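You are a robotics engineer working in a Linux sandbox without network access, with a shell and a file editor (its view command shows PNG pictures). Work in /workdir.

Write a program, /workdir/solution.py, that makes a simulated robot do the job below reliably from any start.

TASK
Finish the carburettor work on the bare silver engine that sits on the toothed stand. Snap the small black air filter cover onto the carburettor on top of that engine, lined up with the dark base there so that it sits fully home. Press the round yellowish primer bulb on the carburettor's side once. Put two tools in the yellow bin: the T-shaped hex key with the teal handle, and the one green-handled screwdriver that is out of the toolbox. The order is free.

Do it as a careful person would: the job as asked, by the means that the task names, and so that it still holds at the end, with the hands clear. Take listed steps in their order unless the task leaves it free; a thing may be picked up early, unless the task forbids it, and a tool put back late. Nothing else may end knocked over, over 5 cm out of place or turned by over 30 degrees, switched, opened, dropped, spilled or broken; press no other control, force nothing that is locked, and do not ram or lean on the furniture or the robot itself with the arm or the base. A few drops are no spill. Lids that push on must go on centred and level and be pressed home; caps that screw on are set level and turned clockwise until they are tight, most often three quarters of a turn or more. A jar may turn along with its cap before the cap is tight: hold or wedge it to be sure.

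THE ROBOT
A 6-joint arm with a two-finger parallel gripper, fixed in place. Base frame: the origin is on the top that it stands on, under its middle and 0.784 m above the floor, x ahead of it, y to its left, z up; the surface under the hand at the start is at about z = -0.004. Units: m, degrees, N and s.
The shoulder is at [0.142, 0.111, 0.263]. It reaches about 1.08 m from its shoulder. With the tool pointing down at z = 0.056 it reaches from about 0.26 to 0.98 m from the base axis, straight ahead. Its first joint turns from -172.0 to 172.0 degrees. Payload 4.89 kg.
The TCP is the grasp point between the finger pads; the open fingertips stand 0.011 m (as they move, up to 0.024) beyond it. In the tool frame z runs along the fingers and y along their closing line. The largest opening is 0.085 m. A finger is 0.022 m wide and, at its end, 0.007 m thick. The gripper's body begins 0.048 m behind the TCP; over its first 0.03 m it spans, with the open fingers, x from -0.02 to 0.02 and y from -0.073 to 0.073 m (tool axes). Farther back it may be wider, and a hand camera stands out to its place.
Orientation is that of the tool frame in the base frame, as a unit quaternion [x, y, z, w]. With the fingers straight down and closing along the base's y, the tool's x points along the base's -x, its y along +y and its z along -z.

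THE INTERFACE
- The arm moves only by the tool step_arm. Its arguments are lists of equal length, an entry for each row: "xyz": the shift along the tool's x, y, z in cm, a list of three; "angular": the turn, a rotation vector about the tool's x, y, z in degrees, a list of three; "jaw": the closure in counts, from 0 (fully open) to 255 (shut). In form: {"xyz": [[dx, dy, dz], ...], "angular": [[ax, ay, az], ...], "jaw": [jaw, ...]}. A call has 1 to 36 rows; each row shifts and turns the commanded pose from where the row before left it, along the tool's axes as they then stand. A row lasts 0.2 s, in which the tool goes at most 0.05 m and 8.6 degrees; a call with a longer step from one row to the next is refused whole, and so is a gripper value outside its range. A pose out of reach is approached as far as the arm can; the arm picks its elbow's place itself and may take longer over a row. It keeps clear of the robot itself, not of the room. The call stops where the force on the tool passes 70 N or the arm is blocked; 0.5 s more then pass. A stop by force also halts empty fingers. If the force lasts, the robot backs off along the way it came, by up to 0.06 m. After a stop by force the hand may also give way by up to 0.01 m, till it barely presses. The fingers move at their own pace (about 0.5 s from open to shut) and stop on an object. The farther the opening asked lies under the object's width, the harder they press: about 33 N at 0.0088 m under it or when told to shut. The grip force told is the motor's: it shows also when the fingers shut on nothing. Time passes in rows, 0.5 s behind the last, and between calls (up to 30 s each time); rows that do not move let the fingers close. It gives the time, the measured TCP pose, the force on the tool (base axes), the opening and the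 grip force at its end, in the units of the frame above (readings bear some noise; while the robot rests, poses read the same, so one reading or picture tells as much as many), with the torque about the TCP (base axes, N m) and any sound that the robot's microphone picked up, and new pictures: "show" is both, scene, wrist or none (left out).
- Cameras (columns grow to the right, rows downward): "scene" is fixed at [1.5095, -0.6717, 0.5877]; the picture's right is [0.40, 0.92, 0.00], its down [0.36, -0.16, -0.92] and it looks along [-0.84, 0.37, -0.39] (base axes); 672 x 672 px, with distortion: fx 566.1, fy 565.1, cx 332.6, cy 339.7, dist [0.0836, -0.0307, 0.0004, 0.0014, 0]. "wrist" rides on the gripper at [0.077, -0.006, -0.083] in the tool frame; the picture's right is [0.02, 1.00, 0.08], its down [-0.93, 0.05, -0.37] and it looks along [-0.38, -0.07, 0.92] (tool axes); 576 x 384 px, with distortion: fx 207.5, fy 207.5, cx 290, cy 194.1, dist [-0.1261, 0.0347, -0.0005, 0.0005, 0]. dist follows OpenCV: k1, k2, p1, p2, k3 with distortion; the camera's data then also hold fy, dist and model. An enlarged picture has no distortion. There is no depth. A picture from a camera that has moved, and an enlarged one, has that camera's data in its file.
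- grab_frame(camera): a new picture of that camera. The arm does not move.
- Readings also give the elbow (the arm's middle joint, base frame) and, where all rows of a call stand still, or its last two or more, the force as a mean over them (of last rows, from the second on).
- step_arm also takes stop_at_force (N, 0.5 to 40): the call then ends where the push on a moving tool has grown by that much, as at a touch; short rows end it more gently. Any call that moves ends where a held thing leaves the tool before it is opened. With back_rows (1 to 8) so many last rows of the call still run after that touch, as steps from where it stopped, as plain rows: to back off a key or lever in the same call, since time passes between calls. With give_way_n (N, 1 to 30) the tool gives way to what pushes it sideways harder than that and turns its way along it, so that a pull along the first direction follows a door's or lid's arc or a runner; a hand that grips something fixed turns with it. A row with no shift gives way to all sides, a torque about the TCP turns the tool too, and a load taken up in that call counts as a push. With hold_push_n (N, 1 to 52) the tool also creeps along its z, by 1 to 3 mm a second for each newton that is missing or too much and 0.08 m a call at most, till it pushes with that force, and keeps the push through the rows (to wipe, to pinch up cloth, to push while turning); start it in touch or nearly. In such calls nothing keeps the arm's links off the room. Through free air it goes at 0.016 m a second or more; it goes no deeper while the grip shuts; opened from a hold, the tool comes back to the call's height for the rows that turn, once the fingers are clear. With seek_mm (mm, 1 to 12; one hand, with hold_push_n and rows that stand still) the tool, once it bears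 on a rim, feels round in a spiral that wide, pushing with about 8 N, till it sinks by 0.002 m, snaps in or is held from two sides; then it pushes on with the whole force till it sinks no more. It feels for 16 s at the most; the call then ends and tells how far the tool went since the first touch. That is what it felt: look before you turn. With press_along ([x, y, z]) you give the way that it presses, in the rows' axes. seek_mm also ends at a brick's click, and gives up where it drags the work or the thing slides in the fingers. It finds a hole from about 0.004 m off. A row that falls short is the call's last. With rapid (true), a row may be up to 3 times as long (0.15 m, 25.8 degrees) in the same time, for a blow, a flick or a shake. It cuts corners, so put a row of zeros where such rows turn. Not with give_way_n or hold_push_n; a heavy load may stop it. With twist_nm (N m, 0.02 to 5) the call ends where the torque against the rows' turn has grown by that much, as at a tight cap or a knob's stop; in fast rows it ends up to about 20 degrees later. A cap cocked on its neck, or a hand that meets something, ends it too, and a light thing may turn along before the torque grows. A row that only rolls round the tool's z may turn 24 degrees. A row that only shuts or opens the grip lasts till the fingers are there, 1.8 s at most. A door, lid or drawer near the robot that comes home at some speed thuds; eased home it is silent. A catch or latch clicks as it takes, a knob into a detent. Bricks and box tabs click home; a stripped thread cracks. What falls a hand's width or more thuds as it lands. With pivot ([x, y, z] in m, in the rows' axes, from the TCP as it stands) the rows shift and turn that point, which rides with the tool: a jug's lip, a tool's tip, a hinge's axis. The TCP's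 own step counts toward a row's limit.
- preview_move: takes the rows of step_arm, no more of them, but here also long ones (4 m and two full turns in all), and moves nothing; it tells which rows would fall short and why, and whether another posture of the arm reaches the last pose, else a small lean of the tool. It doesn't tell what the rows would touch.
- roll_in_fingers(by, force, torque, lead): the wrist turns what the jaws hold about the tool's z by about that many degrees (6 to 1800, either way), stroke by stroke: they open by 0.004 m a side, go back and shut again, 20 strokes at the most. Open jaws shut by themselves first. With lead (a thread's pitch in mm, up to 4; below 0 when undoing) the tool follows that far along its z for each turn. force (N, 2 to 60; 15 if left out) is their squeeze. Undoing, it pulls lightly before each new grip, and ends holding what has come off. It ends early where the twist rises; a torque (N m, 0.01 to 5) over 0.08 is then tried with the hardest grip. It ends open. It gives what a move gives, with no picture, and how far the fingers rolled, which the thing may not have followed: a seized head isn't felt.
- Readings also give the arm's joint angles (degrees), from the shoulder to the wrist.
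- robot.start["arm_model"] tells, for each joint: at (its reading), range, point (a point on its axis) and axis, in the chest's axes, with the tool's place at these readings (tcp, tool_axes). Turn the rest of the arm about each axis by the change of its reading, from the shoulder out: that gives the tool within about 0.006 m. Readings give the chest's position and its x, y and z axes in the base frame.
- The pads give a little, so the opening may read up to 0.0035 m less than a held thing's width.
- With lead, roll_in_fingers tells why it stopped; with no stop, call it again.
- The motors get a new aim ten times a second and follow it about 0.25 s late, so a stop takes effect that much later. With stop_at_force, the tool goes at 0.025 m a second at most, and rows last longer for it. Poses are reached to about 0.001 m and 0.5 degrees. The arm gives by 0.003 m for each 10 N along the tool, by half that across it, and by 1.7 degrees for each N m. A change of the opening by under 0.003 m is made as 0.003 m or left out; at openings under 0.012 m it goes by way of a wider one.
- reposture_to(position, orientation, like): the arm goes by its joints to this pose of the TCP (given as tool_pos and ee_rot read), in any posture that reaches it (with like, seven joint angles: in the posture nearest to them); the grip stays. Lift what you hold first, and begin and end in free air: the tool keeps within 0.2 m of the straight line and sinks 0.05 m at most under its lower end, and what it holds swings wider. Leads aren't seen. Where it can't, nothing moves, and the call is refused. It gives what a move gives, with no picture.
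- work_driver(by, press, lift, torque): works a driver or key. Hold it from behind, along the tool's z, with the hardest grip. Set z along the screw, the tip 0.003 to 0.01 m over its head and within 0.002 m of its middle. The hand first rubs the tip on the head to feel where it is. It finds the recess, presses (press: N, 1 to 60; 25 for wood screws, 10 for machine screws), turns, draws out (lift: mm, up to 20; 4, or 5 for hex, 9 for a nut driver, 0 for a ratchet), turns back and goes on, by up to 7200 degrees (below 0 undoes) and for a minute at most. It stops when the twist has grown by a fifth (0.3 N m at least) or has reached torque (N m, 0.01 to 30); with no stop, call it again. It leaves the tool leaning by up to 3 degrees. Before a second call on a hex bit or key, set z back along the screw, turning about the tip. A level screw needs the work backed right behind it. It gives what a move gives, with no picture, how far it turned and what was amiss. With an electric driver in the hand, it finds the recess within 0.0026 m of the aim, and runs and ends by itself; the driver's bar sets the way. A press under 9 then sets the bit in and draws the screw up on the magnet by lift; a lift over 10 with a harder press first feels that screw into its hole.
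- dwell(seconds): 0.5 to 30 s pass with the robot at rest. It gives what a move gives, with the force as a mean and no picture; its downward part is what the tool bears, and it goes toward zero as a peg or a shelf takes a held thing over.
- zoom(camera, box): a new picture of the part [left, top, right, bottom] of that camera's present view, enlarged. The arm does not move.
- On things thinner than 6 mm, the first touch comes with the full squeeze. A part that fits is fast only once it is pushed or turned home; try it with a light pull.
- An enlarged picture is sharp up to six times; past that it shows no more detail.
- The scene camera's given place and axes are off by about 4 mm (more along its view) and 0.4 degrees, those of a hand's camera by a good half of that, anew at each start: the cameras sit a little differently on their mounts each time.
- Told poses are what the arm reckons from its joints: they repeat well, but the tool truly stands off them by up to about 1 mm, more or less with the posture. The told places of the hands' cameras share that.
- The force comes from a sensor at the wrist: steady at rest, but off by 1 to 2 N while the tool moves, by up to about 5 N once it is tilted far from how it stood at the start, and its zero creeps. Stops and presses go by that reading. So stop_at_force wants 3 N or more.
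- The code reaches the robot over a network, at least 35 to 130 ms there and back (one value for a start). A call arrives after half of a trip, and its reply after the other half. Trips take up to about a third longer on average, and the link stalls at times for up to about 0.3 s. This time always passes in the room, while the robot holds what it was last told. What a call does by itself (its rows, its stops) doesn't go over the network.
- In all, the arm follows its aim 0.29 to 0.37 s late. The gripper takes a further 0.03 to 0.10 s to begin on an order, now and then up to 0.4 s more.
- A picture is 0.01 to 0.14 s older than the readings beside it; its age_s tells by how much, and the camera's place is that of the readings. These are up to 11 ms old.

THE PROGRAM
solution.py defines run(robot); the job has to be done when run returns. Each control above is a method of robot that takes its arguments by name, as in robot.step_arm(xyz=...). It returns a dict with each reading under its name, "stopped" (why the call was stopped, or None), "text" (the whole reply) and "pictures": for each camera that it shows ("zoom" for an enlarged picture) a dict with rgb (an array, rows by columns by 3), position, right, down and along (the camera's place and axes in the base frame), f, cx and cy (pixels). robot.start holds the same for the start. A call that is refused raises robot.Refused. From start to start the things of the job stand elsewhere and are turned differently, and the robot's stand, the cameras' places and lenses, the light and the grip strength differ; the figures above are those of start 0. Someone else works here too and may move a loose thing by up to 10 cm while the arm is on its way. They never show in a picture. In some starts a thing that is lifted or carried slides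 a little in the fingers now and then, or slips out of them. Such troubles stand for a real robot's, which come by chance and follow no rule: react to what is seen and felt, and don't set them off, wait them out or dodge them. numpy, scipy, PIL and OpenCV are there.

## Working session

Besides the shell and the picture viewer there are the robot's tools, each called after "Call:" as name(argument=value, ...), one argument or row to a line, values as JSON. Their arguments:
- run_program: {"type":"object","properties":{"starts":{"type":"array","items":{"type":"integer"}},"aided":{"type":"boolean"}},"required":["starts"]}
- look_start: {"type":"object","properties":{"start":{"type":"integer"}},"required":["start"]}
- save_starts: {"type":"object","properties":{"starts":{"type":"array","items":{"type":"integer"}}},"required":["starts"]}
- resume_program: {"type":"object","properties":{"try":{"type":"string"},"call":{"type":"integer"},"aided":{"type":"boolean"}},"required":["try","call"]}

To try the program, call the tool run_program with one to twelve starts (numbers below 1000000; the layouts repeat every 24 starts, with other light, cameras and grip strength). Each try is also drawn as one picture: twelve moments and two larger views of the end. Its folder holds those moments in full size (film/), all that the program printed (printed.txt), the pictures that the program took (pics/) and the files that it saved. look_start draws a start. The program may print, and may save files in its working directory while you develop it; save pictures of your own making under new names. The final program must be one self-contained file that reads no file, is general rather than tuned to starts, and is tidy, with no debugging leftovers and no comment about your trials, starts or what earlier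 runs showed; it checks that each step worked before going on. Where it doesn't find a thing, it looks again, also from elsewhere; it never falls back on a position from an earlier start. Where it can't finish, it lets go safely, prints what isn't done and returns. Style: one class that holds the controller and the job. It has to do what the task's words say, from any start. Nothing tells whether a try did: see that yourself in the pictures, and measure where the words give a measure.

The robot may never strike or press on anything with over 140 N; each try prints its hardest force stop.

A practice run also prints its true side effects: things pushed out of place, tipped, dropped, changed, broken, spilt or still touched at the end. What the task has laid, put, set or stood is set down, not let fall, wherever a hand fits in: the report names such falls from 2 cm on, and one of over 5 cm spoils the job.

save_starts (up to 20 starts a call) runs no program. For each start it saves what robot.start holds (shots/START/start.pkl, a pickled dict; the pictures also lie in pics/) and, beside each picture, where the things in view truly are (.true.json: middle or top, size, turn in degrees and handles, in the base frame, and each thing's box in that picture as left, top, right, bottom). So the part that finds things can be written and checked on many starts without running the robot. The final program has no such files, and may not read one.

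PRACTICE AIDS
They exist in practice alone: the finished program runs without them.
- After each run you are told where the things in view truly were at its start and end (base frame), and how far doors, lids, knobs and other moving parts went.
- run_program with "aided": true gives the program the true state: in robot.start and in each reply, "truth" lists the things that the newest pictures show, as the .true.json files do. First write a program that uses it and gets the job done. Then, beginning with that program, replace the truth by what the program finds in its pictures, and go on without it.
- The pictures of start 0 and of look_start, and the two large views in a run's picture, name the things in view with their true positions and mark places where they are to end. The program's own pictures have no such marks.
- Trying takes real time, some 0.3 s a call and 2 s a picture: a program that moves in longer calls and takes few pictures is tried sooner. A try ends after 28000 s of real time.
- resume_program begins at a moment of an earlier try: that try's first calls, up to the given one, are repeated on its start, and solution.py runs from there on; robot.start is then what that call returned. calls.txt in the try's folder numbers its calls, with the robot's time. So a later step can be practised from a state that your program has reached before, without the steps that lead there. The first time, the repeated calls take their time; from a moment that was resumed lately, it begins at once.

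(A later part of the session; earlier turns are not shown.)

```bash
cd /workdir && cat src/b_z_edges.py
```

```text
# ---------------------------------------------------------------- edge models

def loop(discs, z):
    """The closed outline round some discs (x, y, radius) at a height."""
    discs = np.array(discs, float)
    ways = about_z(np.linspace(0, 2 * np.pi, 97))[:, :2, 0]
    outer = discs[np.argmax(ways @ discs[:, :2].T + discs[:, 2], axis=1)]
    return np.c_[outer[:, :2] + outer[:, 2:] * ways, np.full(len(ways), z)]


def frame(left, right, near, far, radius, z):
    """A rectangle with rounded corners."""
    return loop([(x, y, radius) for x in (left + radius, right - radius) for y in (near + radius, far - radius)], z)


def edges(lines, step=2.0):
    """Polylines in millimetres as short pieces (start, end) in metres."""
    runs = [along_line(line, step) * MM for line in lines]
    return np.concatenate([np.stack([run[:-1], run[1:]], 1) for run in runs])


def placed(model, pose):
    """Model points set at x, y, z and yaw."""
    cos, sin = np.cos(pose[3]), np.sin(pose[3])
    return model @ np.array([[cos, sin, 0], [-sin, cos, 0], [0, 0, 1]]) + pose[:3]


def edge_field(rgb, grain):
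    """Edges as vectors at twice their angle, evened out over strong and weak contrast."""
    tone = cv2.GaussianBlur(np.log(rgb + np.float32(20)), (0, 0), grain)
    slope = (cv2.Sobel(tone, -1, 0, 1) - 1j * cv2.Sobel(tone, -1, 1, 0)) * grain / 8
    doubled = (slope * slope).mean(-1)
    power = abs(doubled)
    doubled /= np.sqrt((power + 1e-9) * (cv2.GaussianBlur(power, (0, 0), 4 * grain) + 0.012 ** 2))
    return np.dstack([doubled.real, doubled.imag]).astype(np.float32)


def edge_support(view, field, pieces):
    """For each piece, how well the picture shows an edge along it."""
    ends = project(view, pieces)
    angle = 2 * heading(ends[:, 1] - ends[:, 0])
    seen = sample(field, ends.mean(1)[None])[0]
    return seen[:, 0] * np.cos(angle) + seen[:, 1] * np.sin(angle)


def climb(merit, start, steps):
    """The nearby values with the greatest merit, and that merit."""
    simplex = np.vstack([np.zeros(len(start)), np.eye(len(start))])
    best = minimize(lambda v: -merit(start + v * steps), simplex[0], method="Nelder-Mead",
                    options=dict(initial_simplex=simplex, xatol=0.03, fatol=1e-3, adaptive=True))
    return start + best.x * steps, -best.fun


def visible_edges(shape, view, place):
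    """A shape's marks and the outline of its convex solids, as the view shows them."""
    seen = [project(view, place(solid * MM)).astype(np.float32) for solid in shape.solids]
    hulls = [cv2.convexHull(corners, returnPoints=False).ravel() for corners in seen]
    pieces = [shape.marks]
    for solid, hull in zip(shape.solids, hulls):
        outline = edges([solid[np.r_[hull, hull[0]]]], shape.step)
        middles = project(view, place(outline.mean(1))).tolist()
        depth = [[cv2.pointPolygonTest(corners[other], at, True) for at in middles] for corners, other in zip(seen, hulls)]
        pieces.append(outline[np.max(depth, axis=0) < 0.6])
    pieces = np.concatenate(pieces)
    return pieces[sample(view.open, project(view, place(pieces.mean(1)))[None], cv2.INTER_NEAREST)[0] > 0]


def fit_edges(views, shape, place, values, steps, blurs):
    """Fit place(points, values) of a shape to the edges in the views, from coarse to fine (blurs in mm)."""
    merit = 0.0
    for blur in np.multiply(blurs, MM):
        terms = []
        for view in views:
            pieces = visible_edges(shape, view, lambda points: place(points, values))
            if len(pieces) > 20:
                grain = blur * view.f / np.linalg.norm(place(pieces, values).mean((0, 1)) - view.pos)
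                terms.append((view, edge_field(view.rgb, max(0.7, grain)), pieces))
        if not terms:
            return values, 0.0
        values, merit = climb(lambda v: np.hstack([edge_support(view, field, place(pieces, v))
                                                   for view, field, pieces in terms]).mean(), values, np.multiply(steps, blur))
    return values, merit


def fit_lying(view, shape, guess, blurs):
    """The pose of a shape on the level of a guess, and its merit."""
    values, merit = fit_edges([view], shape, lambda points, v: placed(points, np.insert(v, 2, guess[2])),
                              guess[[0, 1, 3]], [1, 1, 20], blurs)
    return np.insert(values, 2, guess[2]), merit


def search_edges(views, pieces, around, reach, cell):
    """Poses of a flat edge model on the level of a point and within reach of it, the best first."""
    size = int(np.linalg.norm(pieces[..., :2], axis=-1).max() / cell) + 2
    half = int(reach / cell) + size
    grid = around + cell * np.dstack([*np.mgrid[-half:half + 1, -half:half + 1][::-1], np.zeros([2 * half + 1] * 2)])
    field, weight = 0, 0.01
    for view in views:
        pixels = project(view, grid + pieces[..., 2].mean() * UP)
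        soft = cv2.GaussianBlur(view.rgb, (0, 0), 0.4 * cell * view.f / np.linalg.norm(around - view.pos))
        free = cv2.erode(sample(view.open, pixels, cv2.INTER_NEAREST), np.ones((7, 7)))[..., None]
        field, weight = field + edge_field(sample(soft, pixels), 0.9) * free, weight + free
    field = cv2.GaussianBlur(field / weight ** 0.75, (0, 0), 0.7).astype(np.float32)
    merit = yaws = np.full([2 * (half - size) + 1] * 2, -1.0)
    for yaw in np.radians(np.arange(0, 360, 3 if size > 30 else 6)):
        ends = placed(pieces, np.array([0, 0, 0, yaw]))
        column, row = np.round(ends.mean(1)[:, :2] / cell + size).astype(int).T
        angle = 2 * heading(ends[:, 1] - ends[:, 0])
        stencil = np.zeros((2 * size + 1, 2 * size + 1, 2), np.float32)
        np.add.at(stencil, (row, column), np.c_[np.cos(angle), np.sin(angle)] / len(pieces))
        match = cv2.matchTemplate(field, stencil, cv2.TM_CCORR)
        merit, yaws = np.maximum(merit, match), np.where(match > merit, yaw, yaws)
    peaks = np.argwhere((merit == ndimage.maximum_filter(merit, size)) & (merit > 0.1))
    peaks = sorted(map(tuple, peaks), key=lambda peak: -merit[peak])
    return [np.r_[grid[row + size, column + size], yaws[row, column]] for row, column in peaks[:8]]


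def patches(view, kind, table):
    """Patches of a thing's colour and about its size, as (misfit, pose on the bench)."""
    mask = (coloured(view.rgb, kind.colour) * view.open).astype(np.uint8)
    _, labels, stats, _ = cv2.connectedComponentsWithStats(cv2.morphologyEx(mask, cv2.MORPH_CLOSE, np.ones((3, 3))))
    for label in np.flatnonzero(stats[1:, cv2.CC_STAT_AREA] >= 20) + 1:
        points = on_level(view, np.argwhere(labels == label)[:, ::-1], table + kind.patch[2])[:, :2]
        spread, axes = np.linalg.eigh(np.cov(points.T))
        misfit = np.hypot(*(np.log(np.sqrt(12 * abs(spread[::-1]) + 1e-9) / kind.patch[:2]) * [1.5, 1]))
        if misfit < 0.9:
            yield misfit, np.r_[points.mean(0), table, heading(axes[:, 0])]


# ---------------------------------------------------------------- the things
# Each in its own frame, in millimetres. marks and solids are what a camera sees of it, balls the room that it
# takes; a grip is x, y, the tool's heading in degrees, the width between the fingers and a cost.

def profile(half, z):
    """Both sides of an outline that is mirrored about the x axis."""
    return edges([[(x, side * y, z) for x, y in half] for side in (1, -1)])


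def block(*values):
    """All combinations of the values, one in each row."""
    return np.stack(np.meshgrid(*values, indexing="ij"), -1).reshape(-1, len(values)).astype(float)


SCREWS_AND_HOLES = SimpleNamespace(solids=[], marks=edges([
    loop([(4.6, 4.9, 4.5)], 0.4), loop([(21.6, 28.9, 4.5)], 0.4), loop([(13, 17, 5.6)], -1.5),
    frame(-6.3, 4.6, -33.6, -27.6, 0.5, -1), frame(11.8, 21.5, -29.6, -24.6, 0.5, -1)]))
BASE = SimpleNamespace(name="carburettor", height=288 * MM, solids=[], marks=np.concatenate([SCREWS_AND_HOLES.marks, edges([
    loop([(-18, -27, 11), (18, -27, 11), (18, 27, 11), (9.3, 18.6, 19), (-11.2, -0.2, 17.6)], 1), loop([(13, 17, 7.9)], -2)])]))
ENGINE = MM * np.vstack([
    block(np.linspace(-30, 30, 7), np.linspace(-39, 39, 9), (2, -20)),
    along_line([(-18, 73, -48), (-70, 62, -51), (-107, 42, -65), (-123, 20, -88), (-117, -14, -117), (-144, -23, -125)], 8),
    *[along_line(frame(-58, 58, -82, 70, 15, z), 15) for z in range(-55, -150, -25)],
    *[along_line(loop([(20, 4, 88)], z), 15) for z in range(-150, -280, -25)]])
BULB_TIP = np.array([49.8, 16.8, -22]) * MM
BULB_STROKE = 6 * MM
SEAT = np.array([0, 0, 2 * MM, np.pi])  # the cover's pose on its base
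AIMS = [(0, 0, 27), (0, 0, 30), (0, 0, 48), (0, 2, 35), (0, -2, 35), (2, 0, 35), (-2, 0, 35)]  # x, y and force of each push

SCREW = SimpleNamespace(solids=[], marks=edges([loop([(0, 0, 3.6)], 0), 2.3 * about_z(np.radians(range(0, 361, 60)))[..., 0]], 0.7),
                        place=np.array([0, -17.9, 31.3]) * MM)
COVER_PLAN = np.array([(side * x, y, 3) for x, y in [(28.5, 37.6), (26, 4), (17, -38.2)] for side in (1, -1)])
COVER = SimpleNamespace(
    name="air filter cover", marks=SCREW.marks + SCREW.place, step=2,
    solids=[np.vstack([loop(COVER_PLAN, 0), loop(COVER_PLAN, 11.2), loop(COVER_PLAN - [0, 0, 2], 13.2)])[::3],
            np.vstack([frame(-18, 18, -41.2, 38.8, 3, 13.4), frame(-18, 18, -23, 38.8, 3, 24.3),
                       frame(-16, 16, -23, 36.8, 1, 26.3)])[::3]],
    plan=edges([loop(COVER_PLAN, 10), loop([(0, -18.5, 7)], 25), *[[(x, -15, 22), (x, 36, 22)] for x in (-17, 17)]]),
    balls=np.array([(side * x, y, 12, 12) for x, y in [(21, 31), (19, 16), (17, 1), (13, -15), (10, -31)] for side in (1, -1)]),
    grips=[(0, 8, 90, 60, 0), (0, 1, 90, 59, 0.3), (0, -5, 90, 58, 0.8)], cant=0, top=(0, 4, 26))

UPTURNED_COVER = SimpleNamespace(solids=[], marks=edges([loop(COVER_PLAN - [0, 0, 1], 26.3), loop([(0, -17.9, 7)], 3)]))

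GREEN_OR_TEAL = [(95, 208, 0.2)]  # in the light of the yellow bin the two handles look alike
KEY = SimpleNamespace(
    name="hex key", colour=[(152, 208, 0.2)], patch=(0.072, 0.028, 0.009), solids=[],
    marks=profile([(-76, 0), (-76, 32), (-71, 40), (-60, 39), (-57, 33), (-53, 11), (-49, 5.5), (-42, 4.5), (-42, 2.2),
                   (75, 2.2), (75, 0)], 8),
    handle=block((-70, -62), range(-30, 31, 5), [9]),
    balls=np.vstack([block((-68, -63), range(-32, 33, 16), [9], [9]), block(range(-48, 73, 12), [0], [8], [5])]),
    grips=[(-28, 0, 0, 4, 0), (-66, 22, 90, 20, 0.6), (-66, -22, 90, 20, 0.6), (20, 0, 0, 4, 0.7), (58, 0, 0, 4, 1.1)],
    cant=16, top=(-66, 0, 17))

DRIVER = SimpleNamespace(
    name="screwdriver", colour=[(105, 162, 0.27)], patch=(0.058, 0.016, 0.009), solids=[],
    marks=profile([(-67, 0), (-66, 5), (-59, 9), (-22, 9), (-16, 6.5), (-11, 8.5), (-5, 8.5), (-1, 5), (-1, 2.4),
                   (66, 2.4), (66, 0)], 8),
    handle=block(range(-58, -5, 4), (-4, 4), [8]),
    balls=np.vstack([block(range(-58, -7, 10), [0], [9], [9]), block(range(4, 65, 12), [0], [8], [4])]),
    grips=[(-35, 0, 0, 17, 0), (20, 0, 0, 4, 0.7), (45, 0, 0, 4, 1.1)], cant=16, top=(-35, 0, 18))

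BIN = SimpleNamespace(
    name="yellow bin", colour=[(35, 66, 0.42), (29, 66, 0.6)], patch=(0.25, 0.17, 0.085), size=np.array([0.15, 0.24, 0.125]), floor=3 * MM,
    marks=np.zeros((0, 2, 3)), step=6, cant=32,
    solids=[wall * (1 - 0.04 * FLAT * (1 - wall[:, 2:] / 125)) for wall in (
        block((-75, 75), (-120, 120), (0, 70)), block((-75, 75), (110, 120), (0, 125)),
        block((-75, -66), (-120, 120), (0, 125)), block((66, 75), (-120, 120), (0, 125)))],
    walls=np.vstack([block((-72, 72), np.linspace(-117, 117, 36), np.linspace(8, 124, 18)),
                     block(np.linspace(-72, 72, 22), [117], np.linspace(8, 124, 18)),
                     block(np.linspace(-72, 72, 22), [-115], np.linspace(8, 70, 10)),
                     block((-65, 65), [-117], np.linspace(70, 124, 9)), block(np.linspace(-66, 66, 20), [107], [108])]))


def fit_base(view, guess):
    """The pose of the cover's base, and its merit. The rim comes in last, since it has several edges side by side."""
    ray = np.r_[unit(view.pos - guess[:3]), 0]
    rough = [fit_edges([view], SCREWS_AND_HOLES, placed, guess + nearer * MM * ray, [1, 1, 3, 25], [1.2, 0.5])[0]
             for nearer in range(-20, 21, 10)]
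    return max((fit_edges([view], BASE, placed, pose, [1, 1, 3, 25], [0.35]) for pose in rough), key=lambda fit: fit[1])


def yellow_depth(view, guess):
    """For each pixel, how far (m) it lies inside the outline of a yellow patch; glare within one counts as yellow."""
    mask = np.uint8(coloured(view.rgb, BIN.colour))
    outlines = [line for line in cv2.findContours(mask, cv2.RETR_EXTERNAL, cv2.CHAIN_APPROX_SIMPLE)[0] if cv2.contourArea(line) > 300]
    mask, hull = (cv2.drawContours(0 * mask, lines, -1, 1, cv2.FILLED) for lines in (outlines, list(map(cv2.convexHull, outlines))))
    glare = coloured(view.rgb, [(40, 75, 0.12)]) & (view.rgb[..., 1] > 200) | (view.rgb[..., 1] > 245) & (hull > 0)
    mask = np.uint8(ndimage.binary_fill_holes(mask | glare & cv2.dilate(hull, np.ones((7, 7)))))
    inside, outside = (cv2.distanceTransform(part, cv2.DIST_L2, 5) for part in (mask, 1 - mask))
    pixel = float(np.linalg.norm(guess[:3] + 0.1 * UP - view.pos) / view.f)
    return cv2.GaussianBlur(inside - outside + 0.5 - mask, (0, 0), 0.8) * pixel


def fit_bin(views, guess, size, give):
    """The bin's pose and size (free to differ by a share) from its outline, and the share of it that fits."""
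    depths = [yellow_depth(view, guess) for view in views]

    def place(points, v):
        return placed(points * np.exp(v[3:]) * size / BIN.size, np.r_[v[:2], guess[2], v[2]])

    def misses(v, outlines):
        off = [ndimage.map_coordinates(depth, project(view, place(outline, v)).T[::-1], order=1, mode="nearest")
               for view, depth, outline in zip(views, depths, outlines)]
        return np.hstack([*off, np.tile(v[3:] / give * 0.6 * MM, 8)])

    fits = []
    limit = np.repeat([np.inf, 3 * give], 3)
    for flip in np.radians([0, 90, 180, 270]):
        v = np.r_[guess[:2], guess[3] + flip, 0, 0, 0]
        for tolerance in (10, 4, 2, 1):
            outlines = [visible_edges(BIN, view, lambda points: place(points, v)).mean(1) for view in views]
            fit = least_squares(misses, v, args=(outlines,), loss="cauchy", f_scale=tolerance * MM,
                                x_scale=[1, 1, 10, 10, 10, 10], bounds=(-limit, limit), max_nfev=20)
            v = fit.x
        fits.append((np.exp(-(fit.fun / 0.002) ** 2).mean(), v))
    merit, v = max(fits, key=lambda fit: fit[0])
    return np.r_[v[:2], guess[2], v[2]], np.exp(v[3:]) * size, merit
```

```bash
cd /workdir && cat src/c_motion.py src/d_cam.py
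```

```text
class CarburettorJob:
    """Controller and job. A step that cannot be done raises RuntimeError."""

    def __init__(self, robot):
        self.robot = robot
        self.clicked = self.snapped = self.upturned = False
        self.read(robot.start)
        self.pos, self.rot = self.true_pos, self.true_rot
        self.free_force = self.force
        self.opening = 0.085
        self.table = 0.0
        self.held = None
        self.barred = []
        self.poses, self.known = {}, {}
        self.bin_size = self.bin_home = None
        self.room = self.explained = np.zeros((0, 3))
        self.tree = cKDTree(self.room)
        self.measure_arm(robot.start)
        self.set_up_cameras(robot.start["pictures"])

    # ------------------------------------------------------------ arm model

    def measure_arm(self, start):
        model = start["arm_model"]
        point, left = np.array(model["point"]), np.array(model["axis"][1])
        self.shoulder = point[0] + start["chest position"]
        self.offsets = (point - point[0]) @ left
        flat = point - np.outer(self.offsets, left)
        self.upper, self.fore = np.linalg.norm(flat[3] - flat[1]), np.linalg.norm(flat[4] - flat[3])
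        self.hand = point[5, 2] - model["tcp"][2]
        self.link = np.linalg.norm((point[6] - point[5])[:2])

    def joints(self, pos, rot):
        """Pan, lift, bend, pitch, swing and roll for tool poses; NaN where they are out of reach."""
        z = rot[..., 2]
        wrist = pos - self.hand * z - self.shoulder
        with np.errstate(invalid="ignore"):
            pan = heading(wrist) - np.arcsin(self.offsets[5] / np.hypot(wrist[..., 0], wrist[..., 1]))
            out = np.stack([np.cos(pan), np.sin(pan), 0 * pan], -1)
            left = np.cross(UP, out)
            link = unit(np.cross(z, left))
            end = wrist - self.link * link
            u, v = np.sum(end * out, -1), end[..., 2]
            bend = np.arccos((u * u + v * v - self.upper ** 2 - self.fore ** 2) / (2 * self.upper * self.fore))
        lift = np.arctan2(v, u) + np.arctan2(self.fore * np.sin(bend), self.upper + self.fore * np.cos(bend))
        pitch = np.arctan2(link[..., 2], np.sum(link * out, -1))
        swing = np.arcsin(np.sum(z * left, -1))
        roll = np.arctan2(np.sum(rot[..., 1] * link, -1), -np.sum(rot[..., 0] * link, -1))
        return np.stack([pan, lift, bend, pitch, swing, roll], -1)

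    def in_range(self, q):
        """Which postures lie well within the joints' ranges and away from those that went wrong."""
        pan, _, bend, _, _, roll = np.moveaxis(np.degrees(q), -1, 0)
        allowed = (pan > -145) & (pan < 70) & (bend > 14) & (bend < 156) & (abs(roll) < 168)
        for barred in self.barred:
            allowed &= np.linalg.norm((q - barred) * JOINT_SWEEP, axis=-1) > 0.02
        return allowed

    def posture(self, q):
        """Tool position and axes, elbow, forearm's end and the arm's left for joint values."""
        pan, lift, bend, pitch, swing, roll = np.moveaxis(q[..., None], -2, 0)
        out = np.concatenate([np.cos(pan), np.sin(pan), 0 * pan], -1)
        left = np.cross(UP, out)

        def raised(angle):
            return np.cos(angle) * out + np.sin(angle) * UP

        elbow = self.shoulder + self.upper * raised(lift)
        end = elbow + self.fore * raised(lift - bend)
        link = raised(pitch)
        z = np.cos(swing) * raised(pitch - np.pi / 2) + np.sin(swing) * left
        x = -np.cos(roll) * link - np.sin(roll) * np.cross(z, link)
        pos = end + self.offsets[5] * left + self.link * link + self.hand * z
        return pos, np.stack([x, np.cross(z, x), z], -1), elbow, end, left

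    def arm_balls(self, q):
        """Centres and radii of balls that cover the arm's links."""
        pos, rot, elbow, end, left = self.posture(q)
        upper, fore, wrist = (self.offsets[i] * left for i in (1, 3, 5))
        neck = pos - self.hand * rot[..., 2]
        housing = elbow + 0.05 * (self.shoulder - elbow)
        links = [((self.shoulder + elbow) / 2 + upper, housing + upper, 0.076, 6),
                 (housing + 0.7 * upper, housing + 1.33 * upper, 0.08, 4),
                 (elbow + fore, elbow + upper, 0.06, 5),
                 (elbow + fore, elbow + 0.14 * (end - elbow) + fore, 0.06, 3),
                 (elbow + fore, end + fore, 0.042, 16),
                 (end - 2 * fore, end + wrist, 0.056, 5),
                 (end + wrist, neck, 0.058, 3),
                 (neck, pos - 0.125 * rot[..., 2], 0.043, 6)]
        centres = np.concatenate([np.linspace(a, b, n, axis=-2) for a, b, _, n in links], -2)
        return centres, np.concatenate([[radius] * n for _, _, radius, n in links])

    def hand_balls(self, opening):
        """Balls (x, y, z, radius in the tool frame) that cover the gripper and its camera."""
        half, tip = opening / 2 / MM, tip_reach(opening) / MM
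        knuckle = np.interp(half, [0, 17, 43], [54, 59, 62]), np.interp(half, [0, 17, 43], [-68, -76, -90])
        side = [(x, half + 6, tip - back, 7) for x in (-5, 5) for back in (7, 19, 31)]
        side += [(0, half + 8, tip - 46, 15), (0, 22, -68, 21), (0, 22, -90, 22), (-41, 7, -95, 15), (-41, 7, -112, 15)]
        side += [(0, y, z, 8) for y, z in np.linspace((half + 24, tip - 50), knuckle, 6)]
        side += [(24, 14, -115, 15), (-24, 14, -115, 15)]
        side = np.array(side) * MM
        camera = self.eye - 0.018 * self.eye_axes[:, 2]
        return np.vstack([side, side * [1, -1, 1, 1], [*camera, 0.022], [0.052, 0, -0.118, 0.012]])

    def body(self, opening=None, hold=None):
        """Balls that cover the hand and what it holds."""
        hold = hold or self.held
        balls = self.hand_balls(self.width if opening is None else opening)
        if hold is None:
            return balls
        return np.vstack([balls, np.c_[hold.pos + hold.balls[:, :3] @ hold.rot.T, hold.balls[:, 3]]])

    def gap(self, centres, radii):
        """Least free distance (up to 4 cm) between each set of balls and the obstacles."""
        distance = self.tree.query(centres, distance_upper_bound=0.04 + np.max(radii))[0]
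        return np.minimum((distance - radii).min(-1), 0.04)

    def clearance(self, q, balls, passing=False):
        """Free distance round the arm and round balls that ride with the tool; -1 for postures that won't do."""
        result = np.full(q.shape[:-1], -1.0)
        ok = self.in_range(q) | passing
        pos, rot = self.posture(q[ok])[:2]
        hand = pos[:, None] + balls[:, :3] @ rot.swapaxes(1, 2)
        arm, radii = self.arm_balls(q[ok])
        over_table = (arm[..., 2] - radii).min(-1) - self.table
        off_mast = (apart(arm, MAST) - radii).min(-1) - 0.06
        off_column = (apart(hand, self.shoulder) - balls[:, 3]).min(-1) - 0.1
        result[ok] = np.min([self.gap(hand, balls[:, 3]), self.gap(arm, radii + 0.005), over_table, off_mast, off_column], axis=0)
        return result

    def rank(self, pos, rot, cost, balls, way, wanted=0.012, least=0.0, count=1):
        """The cheapest poses that are clear, also along a way from them: their indices and costs with crowding."""
        way = np.broadcast_to(way, pos.shape)
        order = np.flatnonzero(self.in_range(self.joints(pos, rot)) & self.in_range(self.joints(pos + way, rot)))
        order = order[np.argsort(cost[order], kind="stable")]
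        total = np.full(len(pos), np.inf)
        for first in range(0, len(order), 600):
            live = order[first:first + 600]
            if np.sum(total < cost[live[0]]) >= count:
                break
            free = np.full(len(live), wanted)
            for share in np.linspace(0, 1, 2 + int(np.linalg.norm(way[live], axis=1).max() / 0.025)):
                free = np.minimum(free, self.clearance(self.joints(pos[live] + share * way[live], rot[live]), balls))
                live, free = live[free > least], free[free > least]
            total[live] = cost[live] + (1 - free / wanted) ** 2
        best = np.argsort(total)[:min(count, np.isfinite(total).sum())]
        return best, total[best]

    # ------------------------------------------------------------ moving

    def read(self, reply):
        self.reply = reply
        self.true_pos = np.array(reply["tool_pos"])
        self.true_rot = Rotation.from_quat(reply["ee_rot"]).as_matrix()
        self.force = np.array(reply.get("mean force", reply["contact_force"]))
        self.width = reply["width"]
        heard = str(reply.get("heard"))
        self.clicked |= "click" in heard
        if "snap" in heard or "pop" in heard:
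            self.snapped = heard.rfind("snap") > heard.rfind("pop")

    def rows(self, poses):
        """The arguments of step_arm that lead from the commanded pose through these poses."""
        steps = list(zip([(self.pos, self.rot)] + poses, poses))
        jaw = int(np.clip(round(255 - self.opening / 0.085 * 255), 0, 255))
        return dict(xyz=[(100 * a[1].T @ (b[0] - a[0])).tolist() for a, b in steps],
                    angular=[Rotation.from_matrix(a[1].T @ b[1]).as_rotvec(degrees=True).tolist() for a, b in steps],
                    jaw=[jaw] * len(steps))

    def send(self, poses, **options):
        """Go through the poses, a row each. Returns why the arm stopped, or None."""
        for first in range(0, len(poses), 36):
            part = poses[first:first + 36]
            self.read(self.robot.step_arm(**self.rows(part), **options))
            astray = np.linalg.norm(self.true_pos - part[-1][0]) > 0.008 + 0.0004 * np.linalg.norm(self.force)
            stop = self.reply["stopped"] or astray and "the arm fell short"
            if "leant on" in self.reply["text"] and part[-1][0][2] <= self.pos[2]:
                stop = "the arm touched something"
                self.barred.append(self.joints(self.true_pos, self.true_rot))
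            self.pos, self.rot = (self.true_pos, self.true_rot) if stop else part[-1]
            if self.held and self.width < 0.3 * self.held.width:
                name, self.held = self.held.kind.name, None
                self.lose(name)
                raise RuntimeError(f"the {name} slipped out of the fingers")
            if stop:
                return stop
        return None

    def rest(self, rows=2):
        return self.send([(self.pos, self.rot)] * rows)

    def set_jaw(self, opening):
        self.opening = opening
        return self.rest(1)

    def slide(self, pos, rot=None, step=0.02, settle=1, **options):
        """Move the tool along a straight line."""
        twist = Rotation.from_matrix(self.rot.T @ (self.rot if rot is None else rot)).as_rotvec()
        count = int(np.ceil(max(np.linalg.norm(pos - self.pos) / step, np.linalg.norm(twist) / 0.1, 1)))
        shares = list(np.arange(1, count + 1) / count) + [1] * settle
        return self.send([(self.pos + s * (pos - self.pos), self.rot @ turn(s * twist)) for s in shares], **options)

    def press_on(self, way, force, limit, step=1.5 * MM):
        """Edge along a way until it takes so much force. Tells whether it did before the limit."""
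        for _ in range(int(limit / step) + 1):
            if (self.free_force - self.force) @ way > force:
                return True
            if self.slide(self.pos + step * way, settle=2):
                break
        return False

    def trim(self, pos, rot):
        """Go to a pose nearby and take out what the servos leave over."""
        self.slide(pos, rot, step=0.01, settle=3)
        for _ in range(2):
            if np.linalg.norm(pos - self.true_pos) > 0.4 * MM:
                self.slide(self.pos + pos - self.true_pos, settle=3)

    def route(self, goal):
        """A way through joint space to the goal: the most direct one that keeps clear, else the clearest."""
        start = self.joints(self.pos, self.rot)

        def hub(q, height, radius):
            pos, rot = self.posture(q)[:2]
            out = (pos - self.shoulder) * FLAT
            out *= np.clip(np.linalg.norm(out), 0.36, radius) / np.linalg.norm(out)
            upright = self.joints(self.shoulder * FLAT + out + max(height, pos[2]) * UP, hand_axes(0))
            return np.r_[upright[:5], q[5]]

        ways = [[start, goal]]
        for height, radius in ((0.25, 0.85), (0.35, 0.82), (0.4, 0.78), (0.4, 0.62), (0.5, 0.7), (0.5, 0.5)):
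            a, b = hub(start, height, radius), hub(goal, height, radius)
            ways += [[start, a, goal], [start, b, goal], [start, a, b, goal]]
        best = (-np.inf, None, 0)
        for way in (way for way in ways if np.isfinite(way).all()):
            q = along_line(np.array(way) * JOINT_SWEEP, 0.012) / JOINT_SWEEP
            free = self.clearance(q, self.body(), passing=True)
            steps = np.arange(len(q))
            wanted = np.minimum.reduce([free[0] + 0.002 * steps, free[-1] + 0.002 * steps[::-1], 0.035 + 0 * steps])
            merit = (free - wanted).min()
            if merit > best[0]:
                best = (merit, q, (free - np.minimum(wanted, 0.003)).min())
            if merit > -0.002:
                break
        return best[1] if best[2] > -0.004 else None

    def travel(self, pos, rot):
        """Go to a pose round the obstacles."""
        goal = self.joints(pos, rot)
        q = self.route(goal) if self.in_range(goal) else None
        if q is None:
            raise RuntimeError("no clear way for the arm")
        places, axes = self.posture(q)[:2]
        turns = Rotation.from_matrix(axes[:-1].swapaxes(1, 2) @ axes[1:]).magnitude()
        cost = np.r_[0, np.cumsum(np.maximum(np.linalg.norm(np.diff(places, axis=0), axis=1) / 0.045, turns / 0.135))]
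        count = int(np.ceil(cost[-1])) + 2
        speed = np.minimum(np.minimum(np.arange(1, count + 1), np.arange(count, 0, -1)), 3)
        at = np.cumsum(speed) / speed.sum() * cost[-1]
        poses = list(zip(*self.posture(np.stack([np.interp(at, cost, joint) for joint in q.T], -1))[:2]))
        stop = self.send(poses + 2 * poses[-1:])
        if stop:
            self.barred.append(goal)
            raise RuntimeError(f"stopped on the way: {stop}")
        self.free_force = self.force

    # ------------------------------------------------------------ looking

    def set_up_cameras(self, pictures):
        self.lens = pictures["wrist"]
        self.mount = np.zeros(6)
        view, scene = make_view(self.lens), make_view(pictures["scene"])
        self.eye, self.eye_axes = self.rot.T @ (view.pos - self.pos), self.rot.T @ view.axes
        self.views, self.scans, self.news = [scene], [], {}
        watched = on_level(scene, scene.centre, 0.1)
        self.bearing = heading(unit((watched - self.shoulder) * FLAT) + unit((self.pos - self.shoulder) * FLAT))
        self.stations = list(STATIONS)

    def hand_view(self, picture):
        """A view of the hand's camera, with the part that the gripper hides marked."""
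        view = make_view(picture)
        riding = SimpleNamespace(f=view.f, centre=view.centre, pos=self.eye, axes=self.eye_axes)
< truncated lines 282-285 >
...half + np.array([-0.002, 0.016])), [tip - 0.04, tip + 0.002]),
                      block([-0.02, 0.02], side * (half + np.array([-0.002, 0.036])), [-0.06, tip - 0.034])]
        for box in boxes:
            cv2.fillConvexPoly(view.open, cv2.convexHull(project(remounted(riding, self.mount), box).astype(np.int32)), 0)
        return remounted(view, self.mount)

    def picture(self):
        return self.hand_view(self.robot.grab_frame(camera="wrist")["pictures"]["wrist"])

    def close_up(self, point, half):
        """An enlarged view of what lies round a point."""
        local = ((point[:3] - self.true_pos) @ self.true_rot - self.eye) @ self.eye_axes
        flat = local[:2] / local[2]
        flat *= np.polyval([self.lens["dist"][1], self.lens["dist"][0], 1], flat @ flat)
        size = np.array(self.lens["rgb"].shape[1::-1])
        middle = np.clip(flat * self.lens["f"] + [self.lens["cx"], self.lens["cy"]], 0, size)
        box = np.clip(middle + np.array([[-1], [1]]) * half * self.lens["f"] / local[2], 0, size)
        return self.hand_view(self.robot.zoom(camera="wrist", box=box.astype(int).ravel().tolist())["pictures"]["zoom"])

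    def look_at(self, point, distance, yaw=None):
        """Bring the hand's camera over a point, as steeply as the arm can; with a yaw, about that way round."""
        point = point[:3]
        yaws, lean, side, aim, farther = block(np.radians(range(0, 360, 20)), np.arange(0, 0.9, 0.2), (0, -0.9, 0.9),
                                               (-0.2, 0.1, -0.45), (1, 1.3)).T
        rot = turn(lean[:, None] * about_z(heading(point - self.shoulder) + side - np.pi / 2)[..., 0]) @ hand_axes(yaws)
        sight = unit(rot[..., 2] + aim[:, None] * rot[..., 0])
        pos = point - sight * distance * farther[:, None] - rot @ self.eye
        twist = abs(self.joints(pos, rot)[:, 5] - self.joints(self.pos, self.rot)[5])
        cost = 2 * np.arccos(np.minimum(-sight[:, 2], 0.98)) + lean + 2 * farther
        cost += 9 * abs(aim - 0.1) if self.held else 2 * abs(aim + 0.2)
        cost += 0.1 * twist if yaw is None else np.arccos(np.cos(yaws - yaw))
        cost += 3 * (self.gap(point - sight[:, None] * np.arange(0.08, distance, 0.02)[:, None], 0.02) < 0)
        for best in self.rank(pos, rot, cost, self.body(None if self.held else 0.085), 0, 0.03, 0.01, 4)[0]:
            if self.route(self.joints(pos[best], rot[best])) is not None:
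                self.travel(pos[best], rot[best])
                if not self.held and self.opening < 0.085:
                    self.set_jaw(0.085)
                return True
        return False

    def scan(self):
        """Two pictures from a few centimetres apart, for the map of the room."""
        step = 0.045 * self.rot @ self.eye_axes[:, 0]
        free = self.clearance(self.joints(self.pos + [step, -step], np.stack([self.rot] * 2)), self.body())
        side = 1 if free[0] >= min(free[1], 0.02) else -1
        pair = [self.picture()]
        self.views.append(pair[0])
        if free.max() > 0.005:
            self.slide(self.pos + side * step, step=0.046, settle=2)
            pair.append(self.picture())
            self.scans.append(stereo(*pair[::side]))
            self.room = standing(self.scans, self.table)
            self.map_obstacles()
        return pair

    def survey(self, around, within):
        """Scan the part of the bench nearest to a bearing that is still to be looked at. Tells whether there was one."""
        bearing = min(self.stations, key=lambda angle: abs(angle - around), default=np.inf)
        if abs(bearing - around) > within:
            return False
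        self.stations.remove(bearing)
        for radius, lean in sorted([(0.45, 0), (0.74, 0.15)], key=lambda at: abs(at[0] - apart(self.pos, self.shoulder))):
            pos, rot = self.shoulder * FLAT + about_z(bearing) @ [radius, 0, 0.48], hand_axes(bearing + np.pi, -lean)
            goal = self.joints(pos, rot)
            if self.clearance(goal[None], self.body())[0] > 0 and self.route(goal) is not None:
                self.travel(pos, rot)
                self.scan()
        return True

    def note(self, kind, pose):
        """Remember where a thing is, and the points that it takes up."""
        if kind is BIN:
            points = BIN.walls * MM * self.bin_size / BIN.size
            space = block(*(np.linspace(-half, half, 16) for half in self.bin_size[:2] / 2 + 0.01), np.arange(0, 0.2, 0.02))
            for name in self.in_bin():
                old, tool = self.poses[BIN.name], self.poses[name]
                move = np.r_[pose[:3], pose[3] - old[3]]
                self.poses[name] = np.r_[placed(tool[:3] - old[:3], move), tool[3] + move[3]]
                self.known[name] = placed(self.known[name] - old[:3], move)
        elif kind is BASE:
            space = points = ENGINE
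        else:
            ways = unit(block((-1, 0, 1), (-1, 0, 1), (0.01, 1)))
            space = points = MM * np.vstack(kind.balls[:, None, :3] + kind.balls[:, None, 3:] * ways)
        self.poses[kind.name], self.known[kind.name] = pose, placed(points, pose)
        self.explained = np.vstack([self.explained, placed(space, pose)])
        self.map_obstacles()

    def lose(self, name):
        """Forget where a thing was; it is to be sought under the hand first."""
        self.known.pop(name, None)
        self.poses[name] = np.r_[self.true_pos[:2], self.table, 0]
        self.news[name], self.stations = len(self.views), list(STATIONS)

    def map_obstacles(self, without=None):
        """Obstacles are the things whose shape is known, and the scanned points where none of them has been."""
        room = self.room[cKDTree(self.explained).query(self.room, distance_upper_bound=0.018)[0] > 0.018]
        moved = without or self.held and self.held.kind
        skipped = [moved and moved.name] + (self.in_bin() if moved is BIN else [])
        self.tree = cKDTree(np.vstack([room, *(self.known[name] for name in self.known if name not in skipped)]))

    def in_bin(self):
        return [name for name in (KEY.name, DRIVER.name) if name in self.known and self.over_bin(self.poses[name])]

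    def over_bin(self, points, margin=0.0):
        if BIN.name not in self.known:
            return np.zeros(points.shape[:-1], bool)
        pose = self.poses[BIN.name]
        return (abs((points[..., :3] - pose[:3]) @ about_z(pose[3])) < self.bin_size / 2 + margin)[..., :2].all(-1)

    def ground(self, spot, radius):
        """Heights over the bench of the scanned points round a spot."""
        return np.hstack([[], *(scan.points[apart(scan.points, spot) < radius, 2] - self.table for scan in self.scans)])

    def on_bare_bench(self, spot):
        heights = self.ground(spot, 0.08)
        bare = len(heights) < 20 or np.mean(abs(heights) < 0.014) > 0.35 * np.mean(heights < 0.1)
        return self.over_bin(spot) or bare and apart(spot, self.shoulder) > 0.22

    def open_spots(self):
        """Poses on the bench within easy reach, headed away from the robot, and how cluttered each looks."""
        radius, bearing = block(np.arange(0.45, 0.8, 0.04), self.bearing + np.arange(-0.7, 0.71, 0.1)).T
        spots = self.shoulder * FLAT + radius[:, None] * about_z(bearing)[..., 0] + self.table * UP
        flat = [np.mean(np.r_[abs(self.ground(spot, 0.09)) < 0.012, np.zeros(20)]) for spot in spots]
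        return np.c_[spots, bearing], 1 - np.array(flat)

    # ------------------------------------------------------------ finding

    def sightings(self, kind):
        """Places where the pictures so far suggest that a thing is, the likeliest first."""
        last = self.poses.get(kind.name)
        if last is not None:
            yield last
        views = self.views[self.news.get(kind.name, 0):]
        if kind is BASE:
            heights = self.room[:, 2] - self.table
            tall, tops = self.room[heights > 0.2], self.room[(heights > 0.26) & (heights < 0.33)]
            for top in tops[np.argsort(-cKDTree(tall).query_ball_point(tops, 0.09, return_length=True))]:
                yield np.median(tops[apart(tops, top) < 0.08], axis=0)
        elif kind is COVER:
            around = np.r_[(self.poses.get(BASE.name, self.pos) if last is None else last)[:2], self.table]
            steep = [view for view in views if view.axes[2, 2] < -0.6]
            for reach, count in ((0.3, 2), (0.7, 8)) if steep else ():
                yield from filter(self.on_bare_bench, search_edges(steep, kind.plan, around, reach, 0.0025)[:count])
        else:
            seen = [patch for view in views for patch in patches(view, kind, self.table) if apart(patch[1], self.shoulder) < 1.35]
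            merits = [sum(1 - misfit for misfit, other in seen if apart(other, spot) < 0.4 * kind.patch[0]) - own
                      - (0 if last is None else 5 * apart(spot, last)) for own, spot in seen]
            spots = [seen[index][1] for index in np.argsort(merits)[::-1]]
            yield from spots if kind is BIN else filter(self.on_bare_bench, spots)

    def locate(self, kind, spot, reach=0.06):
        """A thing's pose near a spot from one close-up, or None if it is not there."""
        if kind is BASE:
            view = self.close_up(spot, 0.05 + reach / 2)
            for guess in search_edges([view], kind.marks, spot[:3], reach, 0.001)[:1]:
                pose, merit = fit_base(view, guess)
                log("base", pose, merit)
                if merit > 0.85:
                    self.base_view = view
                    return pose
            return None
        view = self.close_up(spot, reach + (0.045 if kind is COVER else 0.07))
        guesses = [spot] if kind.name in self.known and reach < 0.05 else []
        for guess in guesses + search_edges([view], kind.plan if kind is COVER else kind.marks, spot[:3], reach, 0.0014)[:3]:
            if kind is COVER:
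                pose, merit = fit_lying(view, COVER, guess, [1.2, 0.6])
                upturned, rim = fit_lying(view, UPTURNED_COVER, guess, [2.5, 1.2, 0.6])
                self.upturned = rim > max(merit + 0.11, 1.1)
                log(kind.name, pose, merit, rim)
                if self.upturned or merit > 0.85:
                    return upturned if self.upturned else pose
            else:
                pose, merit = fit_lying(view, kind, guess, [2.5, 1.4, 0.7])
                handle = sample(view.rgb, project(view, placed(kind.handle * MM, pose))[None])
                log(kind.name, pose, merit)
                if merit > 0.6 and coloured(handle, GREEN_OR_TEAL if self.over_bin(pose) else kind.colour).mean() > 0.35:
                    return pose
        return None

    def locate_bin(self, views, spot):
        """The bin's pose from views that show it whole, or None; its size is measured the first time."""
        for _, guess in sorted(patches(views[0], BIN, self.table), key=lambda patch: apart(patch[1], spot))[:1]:
            new = self.bin_size is None
            pose, size, merit = fit_bin(views, guess, BIN.size if new else self.bin_size, 0.05 if new else 0.002)
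            log("bin", pose, size, merit)
            if merit > 0.45:
                self.bin_size = size
                return pose
        return None

    def find(self, kind):
        """Look for a thing until a close look confirms it."""
        tried = []
        distance, height = (0.43, 0.04) if kind is BIN else (0.24, 0) if kind is BASE else (0.3, 0)
        around = heading(self.poses[kind.name][:3] - self.shoulder) if kind.name in self.poses else self.bearing
        for count in range(14):
            if count == 1 and kind.name in self.known:  # it may have been moved, so the older pictures are of no use
                self.news[kind.name], self.stations = len(self.views) - 1, list(STATIONS)
            if count % 3 == 2:
                self.views.append(make_view(self.robot.grab_frame(camera="scene")["pictures"]["scene"]))
                self.survey(around, 1.7)
            for spot in self.sightings(kind):
                if sum(apart(spot, old) < 0.04 for old in tried) <= count // 5:
                    break
            else:
                self.survey(around, 1.7)
                continue
            tried.append(spot)
            if self.look_at(spot[:3] + height * UP, distance, None if count < 5 else 2.0 * count):
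                pair = self.scan()
                pose = self.locate_bin(pair, spot) if kind is BIN else self.locate(kind, spot, 0.06 if kind is BASE else 0.085)
                if pose is not None and (kind in (BIN, BASE) or self.on_bare_bench(pose)):
                    self.note(kind, pose)
                    return pose
        raise LookupError(f"the {kind.name} is nowhere to be seen")

    def calibrate(self):
        """Find how the hand's camera really sits from the carburettor's base, seen from several sides."""
        pose = self.find(BASE)
        corners = block((-0.03, 0.03), (-0.03, 0.03), [0])
        shots = [(self.base_view, project(self.base_view, placed(corners, pose)))]
        for twist in (-1.8, 0, 1.8):
            if self.look_at(pose, 0.15, heading(self.shoulder - pose[:3]) + twist):
                seen = self.locate(BASE, pose, 0.02)
                if seen is not None:
                    shots.append((self.base_view, project(self.base_view, placed(corners, seen))))

        def misses(v):
            off = [(project(remounted(view, v[4:]), placed(corners, v[:4])) - pixels) * np.linalg.norm(view.pos - pose[:3]) / view.f
                   for view, pixels in shots]
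            return np.r_[np.ravel(off) / 0.0003, v[4:] / [0.002, 0.002, 0.003, 0.004, 0.004, 0.004]]

        best = least_squares(misses, np.r_[pose, self.mount], loss="soft_l1", f_scale=2, x_scale=MM).x
        log("mount", best[4:] * 1000, "res", abs(misses(best)).max())
        self.mount = best[4:]
        self.note(BASE, best[:4])

    def feel_bench(self):
        """Touch the bench at a free spot: that gives its height, and how far along the hand the camera sits."""
        spots, rough = self.open_spots()
        spots, rot = spots[:, :3], hand_axes(spots[:, 3] + np.pi)
        for kind in (KEY, DRIVER):
            rough += 0.03 / (0.01 + apart(spots, next(self.sightings(kind), self.shoulder)))
        for best in self.rank(spots + 0.025 * UP, rot, 3 * rough, self.body(0.085), 0.15 * UP, 0.04, 0.02)[0]:
            seen = self.poses[BASE.name][2] - BASE.height
            self.travel(spots[best] + 0.1 * UP, rot[best])
            self.opening = 0
            self.slide(spots[best] * FLAT + (seen + tip_reach(0) + 0.012) * UP, settle=3)
            if self.press_on(-UP, 3, 0.024, 2 * MM):
                self.table = self.true_pos[2] - tip_reach(0)
                self.mount[:3] += (seen - self.table) * self.eye_axes[2]
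                self.note(BASE, self.poses[BASE.name] + (self.table - seen) * np.r_[UP, 0])
            log("table", seen, self.table)
            self.slide(self.pos + 0.1 * UP, step=0.04, settle=0)
```

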